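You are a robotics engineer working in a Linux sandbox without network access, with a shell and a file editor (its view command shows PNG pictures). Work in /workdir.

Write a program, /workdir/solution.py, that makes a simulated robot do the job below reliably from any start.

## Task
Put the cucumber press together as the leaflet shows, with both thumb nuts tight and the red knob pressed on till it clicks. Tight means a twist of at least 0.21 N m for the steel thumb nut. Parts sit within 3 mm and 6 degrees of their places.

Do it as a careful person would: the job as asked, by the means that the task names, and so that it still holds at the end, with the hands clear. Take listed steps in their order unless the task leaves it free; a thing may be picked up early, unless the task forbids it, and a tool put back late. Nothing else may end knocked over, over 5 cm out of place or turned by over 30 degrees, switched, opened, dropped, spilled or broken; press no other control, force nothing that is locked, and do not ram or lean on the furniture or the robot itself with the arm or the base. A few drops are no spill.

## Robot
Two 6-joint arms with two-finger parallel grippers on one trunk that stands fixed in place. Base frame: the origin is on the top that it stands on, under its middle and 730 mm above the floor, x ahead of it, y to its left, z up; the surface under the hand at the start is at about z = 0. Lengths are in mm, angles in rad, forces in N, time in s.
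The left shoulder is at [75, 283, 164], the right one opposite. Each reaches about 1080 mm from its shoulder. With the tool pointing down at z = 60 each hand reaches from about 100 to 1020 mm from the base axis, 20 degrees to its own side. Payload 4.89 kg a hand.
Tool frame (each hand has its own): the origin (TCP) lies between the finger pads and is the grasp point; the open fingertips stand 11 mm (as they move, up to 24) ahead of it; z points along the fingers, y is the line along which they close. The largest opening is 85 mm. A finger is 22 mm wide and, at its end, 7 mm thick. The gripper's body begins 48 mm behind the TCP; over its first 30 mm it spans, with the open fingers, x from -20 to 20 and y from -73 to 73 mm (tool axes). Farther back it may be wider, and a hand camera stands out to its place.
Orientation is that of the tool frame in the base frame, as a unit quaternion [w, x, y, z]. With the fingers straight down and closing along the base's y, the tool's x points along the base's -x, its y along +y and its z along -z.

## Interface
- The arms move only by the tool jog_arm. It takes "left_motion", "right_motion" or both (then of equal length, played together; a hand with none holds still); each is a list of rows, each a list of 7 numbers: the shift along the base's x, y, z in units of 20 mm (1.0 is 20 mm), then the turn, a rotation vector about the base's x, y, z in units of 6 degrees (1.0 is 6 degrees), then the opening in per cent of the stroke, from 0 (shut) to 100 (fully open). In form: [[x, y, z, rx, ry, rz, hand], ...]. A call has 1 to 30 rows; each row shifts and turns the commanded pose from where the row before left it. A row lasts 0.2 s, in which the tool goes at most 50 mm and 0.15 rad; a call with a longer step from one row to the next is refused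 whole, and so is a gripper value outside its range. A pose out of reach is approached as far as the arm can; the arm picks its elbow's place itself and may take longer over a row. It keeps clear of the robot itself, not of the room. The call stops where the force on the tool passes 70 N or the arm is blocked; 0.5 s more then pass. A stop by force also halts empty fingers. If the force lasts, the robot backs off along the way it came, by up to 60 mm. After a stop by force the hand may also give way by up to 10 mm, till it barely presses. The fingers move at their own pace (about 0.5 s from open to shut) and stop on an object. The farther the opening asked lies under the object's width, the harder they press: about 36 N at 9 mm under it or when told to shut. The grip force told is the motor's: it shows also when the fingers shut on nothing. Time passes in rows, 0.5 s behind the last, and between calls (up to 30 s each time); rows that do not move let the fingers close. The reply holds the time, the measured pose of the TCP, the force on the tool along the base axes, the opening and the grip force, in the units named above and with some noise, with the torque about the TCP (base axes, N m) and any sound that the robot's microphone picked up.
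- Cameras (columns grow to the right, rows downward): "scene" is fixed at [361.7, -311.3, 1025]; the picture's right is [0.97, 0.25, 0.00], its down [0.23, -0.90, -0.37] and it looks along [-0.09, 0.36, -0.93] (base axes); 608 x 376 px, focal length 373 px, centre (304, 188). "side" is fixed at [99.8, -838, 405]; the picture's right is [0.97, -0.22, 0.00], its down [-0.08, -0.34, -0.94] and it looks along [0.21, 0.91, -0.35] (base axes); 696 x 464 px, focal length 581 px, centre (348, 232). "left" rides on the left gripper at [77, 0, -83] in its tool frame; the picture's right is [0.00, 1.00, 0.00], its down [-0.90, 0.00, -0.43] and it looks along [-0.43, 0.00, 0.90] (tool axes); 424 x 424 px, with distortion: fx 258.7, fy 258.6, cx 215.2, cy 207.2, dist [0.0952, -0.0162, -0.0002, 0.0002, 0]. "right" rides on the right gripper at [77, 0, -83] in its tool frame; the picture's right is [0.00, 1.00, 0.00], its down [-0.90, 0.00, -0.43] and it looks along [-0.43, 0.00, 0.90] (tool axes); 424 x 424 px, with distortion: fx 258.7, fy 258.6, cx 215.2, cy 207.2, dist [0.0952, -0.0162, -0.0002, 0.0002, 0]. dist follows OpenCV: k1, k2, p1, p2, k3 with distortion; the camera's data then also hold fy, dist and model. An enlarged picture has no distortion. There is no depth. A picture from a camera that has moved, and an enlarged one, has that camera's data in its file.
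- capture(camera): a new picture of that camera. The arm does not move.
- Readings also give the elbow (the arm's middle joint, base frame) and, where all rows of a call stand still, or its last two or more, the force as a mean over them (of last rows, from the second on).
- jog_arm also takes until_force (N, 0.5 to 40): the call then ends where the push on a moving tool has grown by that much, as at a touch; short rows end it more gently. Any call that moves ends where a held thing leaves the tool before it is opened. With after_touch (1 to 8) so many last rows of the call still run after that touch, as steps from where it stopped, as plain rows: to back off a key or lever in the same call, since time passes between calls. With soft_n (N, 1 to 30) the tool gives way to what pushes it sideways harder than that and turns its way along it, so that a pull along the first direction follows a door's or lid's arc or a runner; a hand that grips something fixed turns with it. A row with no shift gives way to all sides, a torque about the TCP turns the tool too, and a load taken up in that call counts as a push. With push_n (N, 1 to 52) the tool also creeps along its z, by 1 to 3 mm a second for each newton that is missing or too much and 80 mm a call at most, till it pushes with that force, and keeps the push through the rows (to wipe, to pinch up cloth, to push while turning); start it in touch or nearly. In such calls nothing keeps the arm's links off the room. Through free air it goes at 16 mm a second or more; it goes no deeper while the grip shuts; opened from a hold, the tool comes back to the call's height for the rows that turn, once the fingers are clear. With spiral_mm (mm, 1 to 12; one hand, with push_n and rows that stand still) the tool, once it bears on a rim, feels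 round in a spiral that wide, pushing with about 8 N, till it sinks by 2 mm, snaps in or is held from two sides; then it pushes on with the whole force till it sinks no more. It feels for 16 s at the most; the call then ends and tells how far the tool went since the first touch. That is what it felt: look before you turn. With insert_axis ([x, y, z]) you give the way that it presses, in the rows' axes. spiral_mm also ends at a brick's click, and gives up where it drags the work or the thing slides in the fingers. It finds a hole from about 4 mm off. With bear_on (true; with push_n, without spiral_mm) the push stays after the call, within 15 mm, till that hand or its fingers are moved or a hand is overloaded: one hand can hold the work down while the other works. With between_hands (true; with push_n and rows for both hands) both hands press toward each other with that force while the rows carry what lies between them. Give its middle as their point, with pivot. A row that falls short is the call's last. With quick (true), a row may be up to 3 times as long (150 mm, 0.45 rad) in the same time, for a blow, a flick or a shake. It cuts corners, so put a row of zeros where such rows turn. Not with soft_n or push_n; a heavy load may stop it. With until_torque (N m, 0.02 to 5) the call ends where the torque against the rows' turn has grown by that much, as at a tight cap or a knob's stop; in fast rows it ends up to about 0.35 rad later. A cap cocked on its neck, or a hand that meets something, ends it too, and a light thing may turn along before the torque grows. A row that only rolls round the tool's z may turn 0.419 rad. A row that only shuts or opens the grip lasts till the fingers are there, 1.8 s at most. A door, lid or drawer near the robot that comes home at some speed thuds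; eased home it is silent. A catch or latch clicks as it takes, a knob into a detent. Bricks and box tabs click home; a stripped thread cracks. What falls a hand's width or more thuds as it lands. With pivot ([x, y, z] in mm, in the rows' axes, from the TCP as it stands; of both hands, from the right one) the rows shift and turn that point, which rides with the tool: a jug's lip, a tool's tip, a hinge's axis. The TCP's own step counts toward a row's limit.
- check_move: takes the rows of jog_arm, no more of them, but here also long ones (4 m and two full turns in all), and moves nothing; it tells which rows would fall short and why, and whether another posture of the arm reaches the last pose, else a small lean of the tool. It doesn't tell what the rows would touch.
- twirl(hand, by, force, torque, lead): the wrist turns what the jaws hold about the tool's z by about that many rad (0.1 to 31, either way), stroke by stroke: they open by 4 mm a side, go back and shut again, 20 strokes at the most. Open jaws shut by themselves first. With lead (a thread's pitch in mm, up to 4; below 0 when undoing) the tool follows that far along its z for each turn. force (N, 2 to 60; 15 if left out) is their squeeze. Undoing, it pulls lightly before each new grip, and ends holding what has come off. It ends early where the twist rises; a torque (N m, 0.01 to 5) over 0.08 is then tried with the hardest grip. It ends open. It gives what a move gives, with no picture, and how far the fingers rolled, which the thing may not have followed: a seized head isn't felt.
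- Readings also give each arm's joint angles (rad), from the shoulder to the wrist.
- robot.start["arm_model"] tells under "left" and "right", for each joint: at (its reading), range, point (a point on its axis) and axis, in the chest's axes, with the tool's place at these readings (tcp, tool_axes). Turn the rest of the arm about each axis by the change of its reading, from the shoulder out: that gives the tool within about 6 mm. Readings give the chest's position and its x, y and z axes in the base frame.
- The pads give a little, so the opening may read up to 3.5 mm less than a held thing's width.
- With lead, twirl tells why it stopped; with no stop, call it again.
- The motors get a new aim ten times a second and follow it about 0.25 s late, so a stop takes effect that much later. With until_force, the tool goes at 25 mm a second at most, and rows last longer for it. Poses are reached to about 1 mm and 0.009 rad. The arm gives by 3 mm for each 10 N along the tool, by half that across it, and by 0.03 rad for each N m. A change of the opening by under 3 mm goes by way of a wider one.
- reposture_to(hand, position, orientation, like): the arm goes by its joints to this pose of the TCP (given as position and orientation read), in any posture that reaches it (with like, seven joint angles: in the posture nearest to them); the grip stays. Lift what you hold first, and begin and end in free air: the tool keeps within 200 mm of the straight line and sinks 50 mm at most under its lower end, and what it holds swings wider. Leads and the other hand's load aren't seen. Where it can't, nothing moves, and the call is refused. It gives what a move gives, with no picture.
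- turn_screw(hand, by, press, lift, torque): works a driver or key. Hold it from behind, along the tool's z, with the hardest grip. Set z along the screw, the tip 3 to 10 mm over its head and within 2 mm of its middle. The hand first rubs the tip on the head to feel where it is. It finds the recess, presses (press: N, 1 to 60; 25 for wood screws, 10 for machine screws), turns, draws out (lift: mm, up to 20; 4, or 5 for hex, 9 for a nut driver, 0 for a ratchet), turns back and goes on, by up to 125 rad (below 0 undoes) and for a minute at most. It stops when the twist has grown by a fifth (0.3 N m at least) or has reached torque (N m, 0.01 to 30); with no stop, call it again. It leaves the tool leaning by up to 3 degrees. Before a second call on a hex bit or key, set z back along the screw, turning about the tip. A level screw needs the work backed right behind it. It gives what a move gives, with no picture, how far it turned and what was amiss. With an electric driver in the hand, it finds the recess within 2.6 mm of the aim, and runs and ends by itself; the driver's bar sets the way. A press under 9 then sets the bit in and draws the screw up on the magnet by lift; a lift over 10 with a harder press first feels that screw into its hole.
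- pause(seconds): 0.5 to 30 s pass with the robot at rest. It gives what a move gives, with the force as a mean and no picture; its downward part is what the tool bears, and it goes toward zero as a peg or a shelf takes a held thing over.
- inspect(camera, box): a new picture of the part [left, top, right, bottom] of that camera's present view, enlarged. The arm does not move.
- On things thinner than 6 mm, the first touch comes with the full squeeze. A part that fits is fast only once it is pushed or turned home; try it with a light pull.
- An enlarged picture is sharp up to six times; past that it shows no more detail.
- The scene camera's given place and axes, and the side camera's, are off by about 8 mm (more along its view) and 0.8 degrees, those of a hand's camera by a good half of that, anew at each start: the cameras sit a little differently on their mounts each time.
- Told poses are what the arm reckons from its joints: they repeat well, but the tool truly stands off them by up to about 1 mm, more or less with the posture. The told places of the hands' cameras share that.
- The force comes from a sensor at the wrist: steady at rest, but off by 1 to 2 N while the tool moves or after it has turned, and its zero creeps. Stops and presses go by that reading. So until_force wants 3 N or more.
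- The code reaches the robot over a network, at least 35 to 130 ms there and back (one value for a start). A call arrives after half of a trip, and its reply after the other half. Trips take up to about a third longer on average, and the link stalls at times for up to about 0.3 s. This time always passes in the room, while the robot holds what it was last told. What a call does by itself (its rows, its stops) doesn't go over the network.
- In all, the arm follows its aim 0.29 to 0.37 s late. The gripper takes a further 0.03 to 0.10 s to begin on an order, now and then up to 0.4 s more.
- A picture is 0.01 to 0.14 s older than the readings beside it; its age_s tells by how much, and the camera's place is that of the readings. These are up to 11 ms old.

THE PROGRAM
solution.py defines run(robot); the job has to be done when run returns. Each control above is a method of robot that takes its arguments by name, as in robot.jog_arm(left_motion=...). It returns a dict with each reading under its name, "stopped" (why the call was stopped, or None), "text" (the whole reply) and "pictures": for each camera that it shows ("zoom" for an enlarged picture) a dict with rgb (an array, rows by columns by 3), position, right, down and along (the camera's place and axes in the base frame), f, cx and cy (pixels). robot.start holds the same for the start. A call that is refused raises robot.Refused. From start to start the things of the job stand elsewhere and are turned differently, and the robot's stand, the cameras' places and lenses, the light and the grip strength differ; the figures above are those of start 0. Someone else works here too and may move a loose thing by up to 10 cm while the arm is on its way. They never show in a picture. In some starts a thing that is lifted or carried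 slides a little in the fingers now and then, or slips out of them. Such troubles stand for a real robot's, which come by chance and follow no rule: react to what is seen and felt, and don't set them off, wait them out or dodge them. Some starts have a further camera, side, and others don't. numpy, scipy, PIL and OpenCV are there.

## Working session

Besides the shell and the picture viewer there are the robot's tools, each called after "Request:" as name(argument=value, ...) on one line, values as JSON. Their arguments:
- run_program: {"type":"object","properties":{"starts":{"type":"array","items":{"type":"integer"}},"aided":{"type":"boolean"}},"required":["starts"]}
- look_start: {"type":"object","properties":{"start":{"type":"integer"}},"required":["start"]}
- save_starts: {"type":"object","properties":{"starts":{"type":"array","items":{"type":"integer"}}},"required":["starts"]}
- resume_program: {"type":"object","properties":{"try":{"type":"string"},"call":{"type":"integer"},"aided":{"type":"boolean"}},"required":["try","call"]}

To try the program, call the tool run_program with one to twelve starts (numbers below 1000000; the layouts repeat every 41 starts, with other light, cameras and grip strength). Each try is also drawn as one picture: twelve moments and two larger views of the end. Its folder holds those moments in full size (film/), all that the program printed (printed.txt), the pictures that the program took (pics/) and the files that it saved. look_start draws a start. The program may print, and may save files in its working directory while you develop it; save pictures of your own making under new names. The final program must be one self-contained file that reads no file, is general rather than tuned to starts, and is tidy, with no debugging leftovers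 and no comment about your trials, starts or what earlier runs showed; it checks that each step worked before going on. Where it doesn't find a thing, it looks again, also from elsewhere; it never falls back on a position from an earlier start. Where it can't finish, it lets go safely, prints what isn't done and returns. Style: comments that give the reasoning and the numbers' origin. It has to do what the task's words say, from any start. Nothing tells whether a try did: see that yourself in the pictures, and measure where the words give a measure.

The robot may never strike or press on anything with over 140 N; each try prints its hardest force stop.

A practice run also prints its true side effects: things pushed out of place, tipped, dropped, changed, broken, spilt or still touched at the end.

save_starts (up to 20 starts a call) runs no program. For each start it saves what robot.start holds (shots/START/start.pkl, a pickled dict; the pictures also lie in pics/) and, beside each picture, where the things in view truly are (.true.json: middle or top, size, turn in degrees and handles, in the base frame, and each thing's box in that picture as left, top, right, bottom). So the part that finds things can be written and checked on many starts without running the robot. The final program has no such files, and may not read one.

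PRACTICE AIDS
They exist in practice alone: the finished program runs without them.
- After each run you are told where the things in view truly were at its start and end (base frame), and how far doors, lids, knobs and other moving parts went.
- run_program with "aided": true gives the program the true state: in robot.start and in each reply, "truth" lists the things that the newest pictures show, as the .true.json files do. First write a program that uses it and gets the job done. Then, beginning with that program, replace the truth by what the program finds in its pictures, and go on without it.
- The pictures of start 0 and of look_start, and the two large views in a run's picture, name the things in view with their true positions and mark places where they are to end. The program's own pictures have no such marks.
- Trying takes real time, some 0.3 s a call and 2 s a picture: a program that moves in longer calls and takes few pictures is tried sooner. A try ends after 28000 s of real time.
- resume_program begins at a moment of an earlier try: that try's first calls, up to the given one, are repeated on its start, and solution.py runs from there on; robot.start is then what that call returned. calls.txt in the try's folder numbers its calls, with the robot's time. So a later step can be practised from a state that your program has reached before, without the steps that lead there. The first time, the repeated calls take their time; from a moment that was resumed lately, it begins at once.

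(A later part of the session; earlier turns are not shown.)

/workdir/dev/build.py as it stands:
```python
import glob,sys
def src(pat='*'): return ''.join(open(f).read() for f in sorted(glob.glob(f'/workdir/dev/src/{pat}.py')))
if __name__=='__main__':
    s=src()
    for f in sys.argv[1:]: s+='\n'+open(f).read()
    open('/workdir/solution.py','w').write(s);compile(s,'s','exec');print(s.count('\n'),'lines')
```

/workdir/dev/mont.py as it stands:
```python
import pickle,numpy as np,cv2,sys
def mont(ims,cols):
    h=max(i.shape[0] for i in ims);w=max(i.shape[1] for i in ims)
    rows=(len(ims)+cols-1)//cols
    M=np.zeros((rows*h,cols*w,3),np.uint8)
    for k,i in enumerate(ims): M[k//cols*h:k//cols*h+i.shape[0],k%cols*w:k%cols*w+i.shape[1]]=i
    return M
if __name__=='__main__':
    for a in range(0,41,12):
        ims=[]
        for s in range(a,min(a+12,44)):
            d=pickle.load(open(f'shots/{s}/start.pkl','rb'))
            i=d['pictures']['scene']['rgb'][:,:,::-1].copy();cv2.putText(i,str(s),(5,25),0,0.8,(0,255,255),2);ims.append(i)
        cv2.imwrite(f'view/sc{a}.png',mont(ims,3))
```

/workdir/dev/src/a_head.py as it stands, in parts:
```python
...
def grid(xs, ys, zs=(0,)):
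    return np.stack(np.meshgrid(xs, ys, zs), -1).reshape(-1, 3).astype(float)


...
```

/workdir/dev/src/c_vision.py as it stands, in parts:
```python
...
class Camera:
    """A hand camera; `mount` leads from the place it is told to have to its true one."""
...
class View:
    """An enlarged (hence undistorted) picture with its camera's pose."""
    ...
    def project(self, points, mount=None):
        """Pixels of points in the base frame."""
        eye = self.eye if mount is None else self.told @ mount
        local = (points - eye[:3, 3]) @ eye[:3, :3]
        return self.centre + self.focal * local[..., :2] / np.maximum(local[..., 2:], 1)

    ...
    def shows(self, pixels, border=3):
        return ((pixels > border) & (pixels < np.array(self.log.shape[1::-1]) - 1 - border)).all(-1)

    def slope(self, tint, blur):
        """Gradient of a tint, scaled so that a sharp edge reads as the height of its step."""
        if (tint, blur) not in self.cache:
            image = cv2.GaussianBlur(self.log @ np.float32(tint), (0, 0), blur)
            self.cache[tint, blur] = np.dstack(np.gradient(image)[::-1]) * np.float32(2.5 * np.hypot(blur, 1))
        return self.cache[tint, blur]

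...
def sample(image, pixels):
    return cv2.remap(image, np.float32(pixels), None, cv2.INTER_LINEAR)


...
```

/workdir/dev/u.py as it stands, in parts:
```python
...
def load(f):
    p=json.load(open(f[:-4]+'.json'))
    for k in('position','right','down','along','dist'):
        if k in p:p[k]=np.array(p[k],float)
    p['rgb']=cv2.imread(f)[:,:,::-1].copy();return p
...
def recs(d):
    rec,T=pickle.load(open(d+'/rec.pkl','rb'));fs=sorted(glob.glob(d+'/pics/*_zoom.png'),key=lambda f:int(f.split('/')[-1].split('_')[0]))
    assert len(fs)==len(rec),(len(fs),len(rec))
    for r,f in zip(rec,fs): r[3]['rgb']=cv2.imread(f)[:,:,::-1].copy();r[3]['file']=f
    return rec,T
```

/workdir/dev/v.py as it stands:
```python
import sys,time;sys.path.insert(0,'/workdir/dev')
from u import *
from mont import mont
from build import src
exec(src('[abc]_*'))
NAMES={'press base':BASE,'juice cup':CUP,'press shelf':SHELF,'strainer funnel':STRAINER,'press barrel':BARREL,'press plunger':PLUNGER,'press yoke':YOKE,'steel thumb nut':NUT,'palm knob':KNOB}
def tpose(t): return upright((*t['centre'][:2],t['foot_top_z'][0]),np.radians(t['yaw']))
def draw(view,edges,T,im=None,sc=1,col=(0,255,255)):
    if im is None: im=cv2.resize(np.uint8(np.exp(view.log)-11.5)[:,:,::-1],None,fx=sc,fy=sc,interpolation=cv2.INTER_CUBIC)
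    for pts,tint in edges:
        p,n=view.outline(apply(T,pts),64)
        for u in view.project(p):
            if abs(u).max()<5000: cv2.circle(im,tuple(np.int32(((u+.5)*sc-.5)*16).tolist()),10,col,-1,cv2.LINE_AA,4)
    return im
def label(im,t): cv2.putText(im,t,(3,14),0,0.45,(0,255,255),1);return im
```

```bash
cd /workdir/dev && cat > t3.py <<'E'
from v import *
FLAT=(10,10,0,0,0,.2)
want=sys.argv[1:]
rows={w:[] for w in want}
for s in (4,6,8,9,12,16):
    rec,T=recs(f'/workdir/runs/011_start{s}');M=pickle.load(open(f'/workdir/runs/011_start{s}/mounts.pkl','rb'))
    done=set()
    for r in rec:
        if not r[0].startswith('zoom:'):continue
        n=r[0][5:];w=n.split()[-1]
        if w not in want or w in done:continue
        done.add(w);cam=Camera();cam.mount=M[r[1]];v=View(r[3],cam);part=NAMES[n]
        t=min([t for t in T if t['name']==n],key=lambda t:norm(v.eye[:2,3]-t['centre'][:2]))
        P,q=fit([v],part.edges,tpose(t),FLAT)
        rows[w].append(label(draw(v,part.edges,P,sc=.62,col=(255,0,255)),'%d q%.2f %s'%(s,q,P[:2,3]-t['centre'][:2])))
    for w in want:
        if w not in done: rows[w].append(np.zeros((9,9,3),np.uint8))
cv2.imwrite('/workdir/view/a.png',mont(sum(rows.values(),[]),6))
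E
python3 t3.py cup funnel barrel nut shelf
```

```text
(no output)
```

View /workdir/view/a.png

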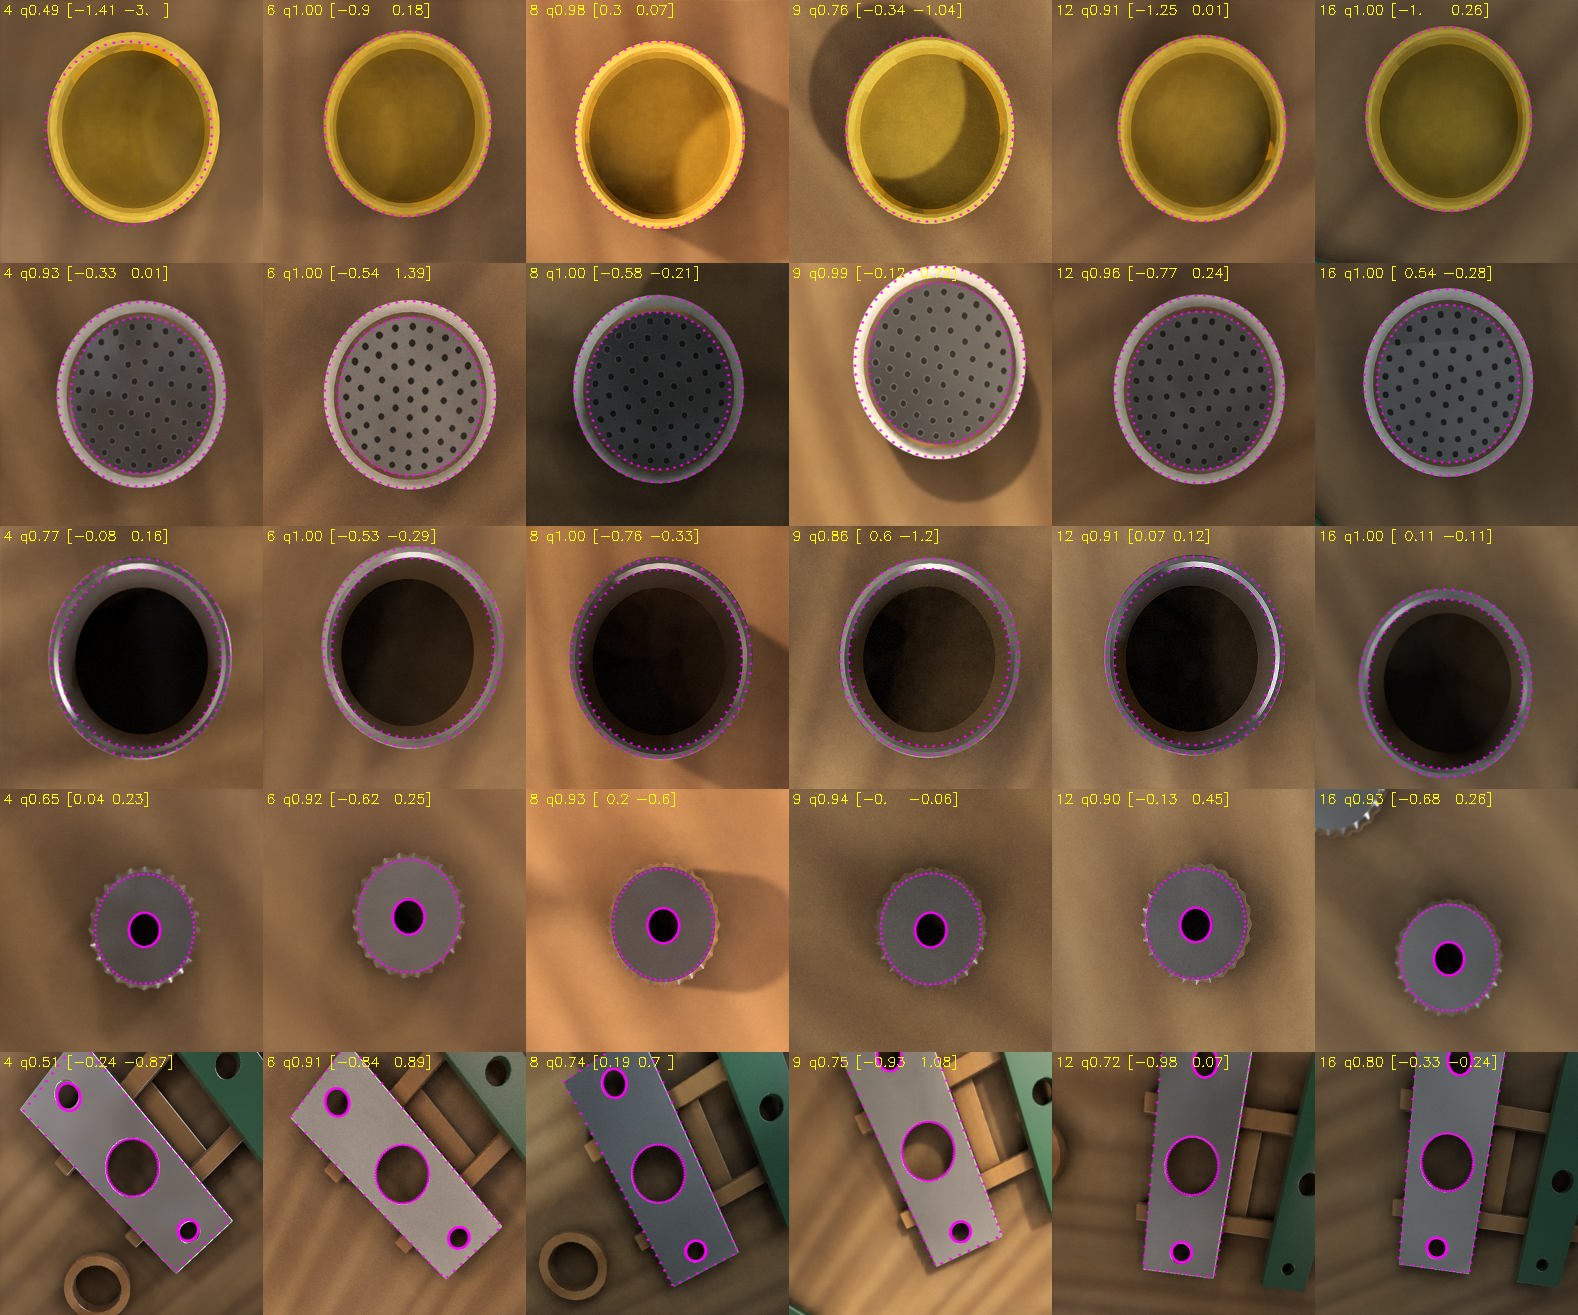

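```bash
cd /workdir && python3 - <<'E'
import pickle,numpy as np
d=pickle.load(open('shots/0/start.pkl','rb'))
print([k for k in d]); import json
m=d['arm_model']; print({k:(v if k!='left' and k!='right' else '...') for k,v in m.items()}); print(m['right'])
E
grep -h "STOP\|reach" runs/010_start30/log.txt | cut -c1-420 | head -12; grep -h "out of reach" runs/00*/log.txt runs/011*/log.txt | cut -c1-600 | head -3; sed -n 1,12p runs/010_start30/calls.txt | cut -c1-200
```

```text
['stopped', 'text', 'time', 'left_position', 'left_orientation', 'left_contact_force', 'left_moment', 'left_width', 'left_grasp_force', 'left_joint angles', 'left_elbow', 'right_position', 'right_orientation', 'right_contact_force', 'right_moment', 'right_width', 'right_grasp_force', 'right_joint angles', 'right_elbow', 'chest position', 'chest axes', 'pictures', 'arm_model']
{'left': '...', 'right': '...'}
{'at': [0.13945, 0.09948, 0.0, 1.52734, 1.62647, 1.57219, 0.14067], 'range': [[-2.96706, 2.96706], [-1.65806, 1.95477], [0.0, 0.0], [0.03491, 2.86234], [-1.15192, 4.76475], [-2.96706, 2.96706], [-3.05433, 3.05433]], 'point': [[60.0, -420.0, 0.0], [40.8, -283.3, 0.0], [40.8, -283.3, 0.0], [100.8, -407.2, 422.9], [488.4, -352.8, 401.0], [470.8, -227.1, 401.0], [569.8, -213.3, 301.0]], 'axis': [[0.0, 0.0, 1.0], [-0.1389, 0.9903, 0.0], [0.0, 0.0, 0.0], [-0.1389, 0.9903, 0.0], [0.1389, -0.9903, 0.0], [-0.9903, -0.1389, 0.0003], [-0.0001, -0.0015, -1.0]], 'slides': [False, False, False, False, False, False, False], 'tcp': [569.8, -213.5, 158.9], 'tool_axes': [[-1.0, 0.0013, 0.0001], [0.0013, 1.0, -0.0015], [-0.0001, -0.0015, -1.0]]}
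27 move [ 243.   -108.     35.92] 31.2 [243.4, -107.7, 40.7] [0.001, -0.25, 0.968, -0.001] F [-0.3, -0.3, 0.7] M [0.03, -0.04, 0.0] w 55.2 25.4 STOP ["stopped in row 5 (left hand): the force on the tool changed by as much as was asked; the commanded pose now lies on the row's line, as far along as the tool got"]
50 move [ 243.   -108.     63.92] 64.1 [243.7, -108.1, 69.1] [0.0, 0.095, 0.995, 0.0] F [0.5, -0.4, 0.7] M [0.05, 0.12, 0.02] w 56.1 25.6 STOP ["stopped in row 7 (left hand): the force on the tool changed by as much as was asked; the commanded pose now lies on the row's line, as far along as the tool got"]
72 move [ 243.   -108.     73.48] 90.8 [243.0, -107.6, 80.7] [0.0, -0.252, 0.968, 0.001] F [-0.1, -0.3, 0.6] M [0.02, -0.03, -0.02] w 58.1 26.2 STOP ["stopped in row 10 (left hand): the force on the tool changed by as much as was asked; the commanded pose now lies on the row's line, as far along as the tool got"]
74 move [ 243.8  -106.9    73.48] 109.3 [244.3, -105.7, 80.9] [-0.01, -0.252, 0.968, -0.004] F [-2.2, -1.7, 0.8] M [0.0, 0.01, 0.01] w 58.1 26.2 STOP ["stopped in row 3 (left hand): the force on the tool changed by as much as was asked; the commanded pose now lies on the row's line, as far along as the tool got"]
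76 move [ 240.7  -105.7    73.48] 127.8 [240.8, -105.7, 80.8] [0.004, -0.267, 0.964, 0.003] F [0.3, -3.4, 1.0] M [-0.05, -0.08, -0.01] w 58.1 25.7 STOP ["stopped in row 2 (left hand): the force on the tool changed by as much as was asked; the commanded pose now lies on the row's line, as far along as the tool got"]
77 move [ 240.8 -105.7   80.8] 133.8 [243.6, -108.3, 80.6] [0.001, -0.276, 0.961, 0.007] F [-1.8, -0.8, 0.8] M [-0.03, -0.05, -0.02] w 58.1 25.6 STOP ['the left tool went since the first touch: [2.5, -2.5, -0.1]', 'stopped in row 3 (left hand): it sank and bears again, or is held from two sides; the commanded pose is now the measured one']
99 move [ 242.   -108.    115.48] 159.4 [241.7, -107.7, 127.5] [0.001, -0.635, 0.773, 0.001] F [0.4, 0.0, -1.8] M [0.0, 0.02, 0.01] w 56.8 25.6 STOP ["stopped in row 4 (right hand): the force on the tool changed by as much as was asked; the commanded pose now lies on the row's line, as far along as the tool got"]
101 move [ 235.5  -112.    115.48] 178.0 [235.3, -112.3, 128.0] [0.003, -0.66, 0.751, 0.001] F [4.1, -7.3, 0.1] M [0.18, 0.13, 0.32] w 56.8 25.4 STOP ["stopped in row 3 (right hand): the force on the tool changed by as much as was asked; the commanded pose now lies on the row's line, as far along as the tool got"]
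103 move [ 238.8  -120.5   115.48] 187.6 [238.9, -120.7, 126.8] [0.001, -0.627, 0.779, 0.001] F [1.5, -0.5, -1.2] M [0.03, 0.11, -0.01] w 56.8 26.1 STOP ["stopped in row 2 (right hand): the force on the tool changed by as much as was asked; the commanded pose now lies on the row's line, as far along as the tool got"]
104 move [ 238.9 -120.7  126.8] 200.1 [232.8, -125.0, 121.6] [0.025, -0.648, 0.761, -0.006] F [0.7, -1.0, -1.2] M [0.04, -0.04, -0.01] w 56.8 25.9 STOP ['the right tool went since the first touch: [-5.7, -4.5, -5.1]', 'stopped in row 3 (right hand): it sank and bears again, or is held from two sides; the commanded pose is now the measured one']
120 move [ 309.   -284.    259.48] 218.2 [309.0, -282.6, 258.9] [0.0, 0.0, 1.0, 0.001] F [-0.2, -0.6, 2.3] M [0.12, -0.11, -0.04] w 0.0 18.8 STOP ['stopped in row 5 (right hand): the held thing left the tool; the commanded pose is now the measured one']
148 move [ 242.   -107.    145.34] 254.1 [242.2, -106.7, 153.1] [-0.004, 0.104, 0.995, 0.0] F [-0.2, -0.2, -2.0] M [0.02, -0.04, 0.01] w 34.1 26.0 STOP ["stopped in row 16 (left hand): the force on the tool changed by as much as was asked; the commanded pose now lies on the row's line, as far along as the tool got"]
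55 move [ 248.   -284.     30.37] 80.6 [247.6, -284.4, 46.6] [0.0, -0.003, 1.0, 0.001] F [0.1, -0.3, 0.2] M [0.06, 0.03, 0.01] w 62.4 0.1 None dt 1.6 ["right hand out of reach, approached as far as the arm can: row 7 (row 7: the arm would meet the robot's body; short by 16.0 mm and 0.0 rad)", "right joints allow a turn about the tool's z of: [2.967, -2.967]"]
66 move [ 248.   -284.     30.87] 95.3 [247.1, -284.5, 49.9] [0.0, 0.0, 1.0, -0.002] F [-2.3, -0.7, 9.6] M [0.02, 0.02, 0.01] w 0.0 19.9 None dt 1.6 ["right hand out of reach, approached as far as the arm can: row 7 (row 7: the arm would meet the robot's body; short by 15.0 mm and 0.0 rad)", "right joints allow a turn about the tool's z of: [0.0, -2.967]"]
56 travel [-18.37  59.76 230.  ] 66.1 [-3.8, 55.6, 229.9] [0.002, 0.791, 0.612, 0.0] F [-0.3, 1.6, -0.8] M [-0.24, -0.05, -0.04] w 85.2 0.0  ["left hand out of reach, approached as far as the arm can: row 7 (row 7: the arm would meet the robot's body; short by 15.0 mm and 0.052 rad)", 'head pan, tilt: [0.599, 1.133]']
1 1.6 s jog_arm
2 3.5 s jog_arm
3 5.1 s jog_arm
4 6.7 s jog_arm
5 7.8 s pause
6 7.9 s capture
7 9.0 s pause
8 9.1 s capture
9 10.4 s pause
10 10.5 s capture
11 11.6 s pause
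12 11.7 s capture
```

```bash
cd /workdir/dev && cat > t4.py <<'E'
from v import *
ims=[]
def clutter(v):
    soft=cv2.GaussianBlur(v.log,(0,0),1.5)
    hue=soft[...,::2]-soft[...,1:2]
    pts=grid(np.arange(120,440,10),np.arange(-400,400,10));px=v.project(pts);px=px[v.shows(px)]
    wood=np.median(sample(hue,px[None])[0],0)
    off=norm(hue-wood,axis=2)
    sharp=norm(v.slope(BRIGHT,1.0),axis=2)
    return off,sharp
for s,i in ((0,1),(8,1),(8,4),(9,2),(12,1),(4,2),(9,17),(8,17),(16,19)):
    rec,T=recs(f'/workdir/runs/011_start{s}');v=View(rec[i][3],Camera())
    off,sharp=clutter(v)
    im=rec[i][3]['rgb'][:,:,::-1].copy();m=im//3;m[off>.2,2]=255;m[sharp>.15,1]=255
    ims+=[cv2.resize(x,None,fx=.62,fy=.62,interpolation=cv2.INTER_AREA) for x in(im,m)]
cv2.imwrite('/workdir/view/a.png',mont(ims,6))
E
python3 t4.py
```

```text
(no output)
```

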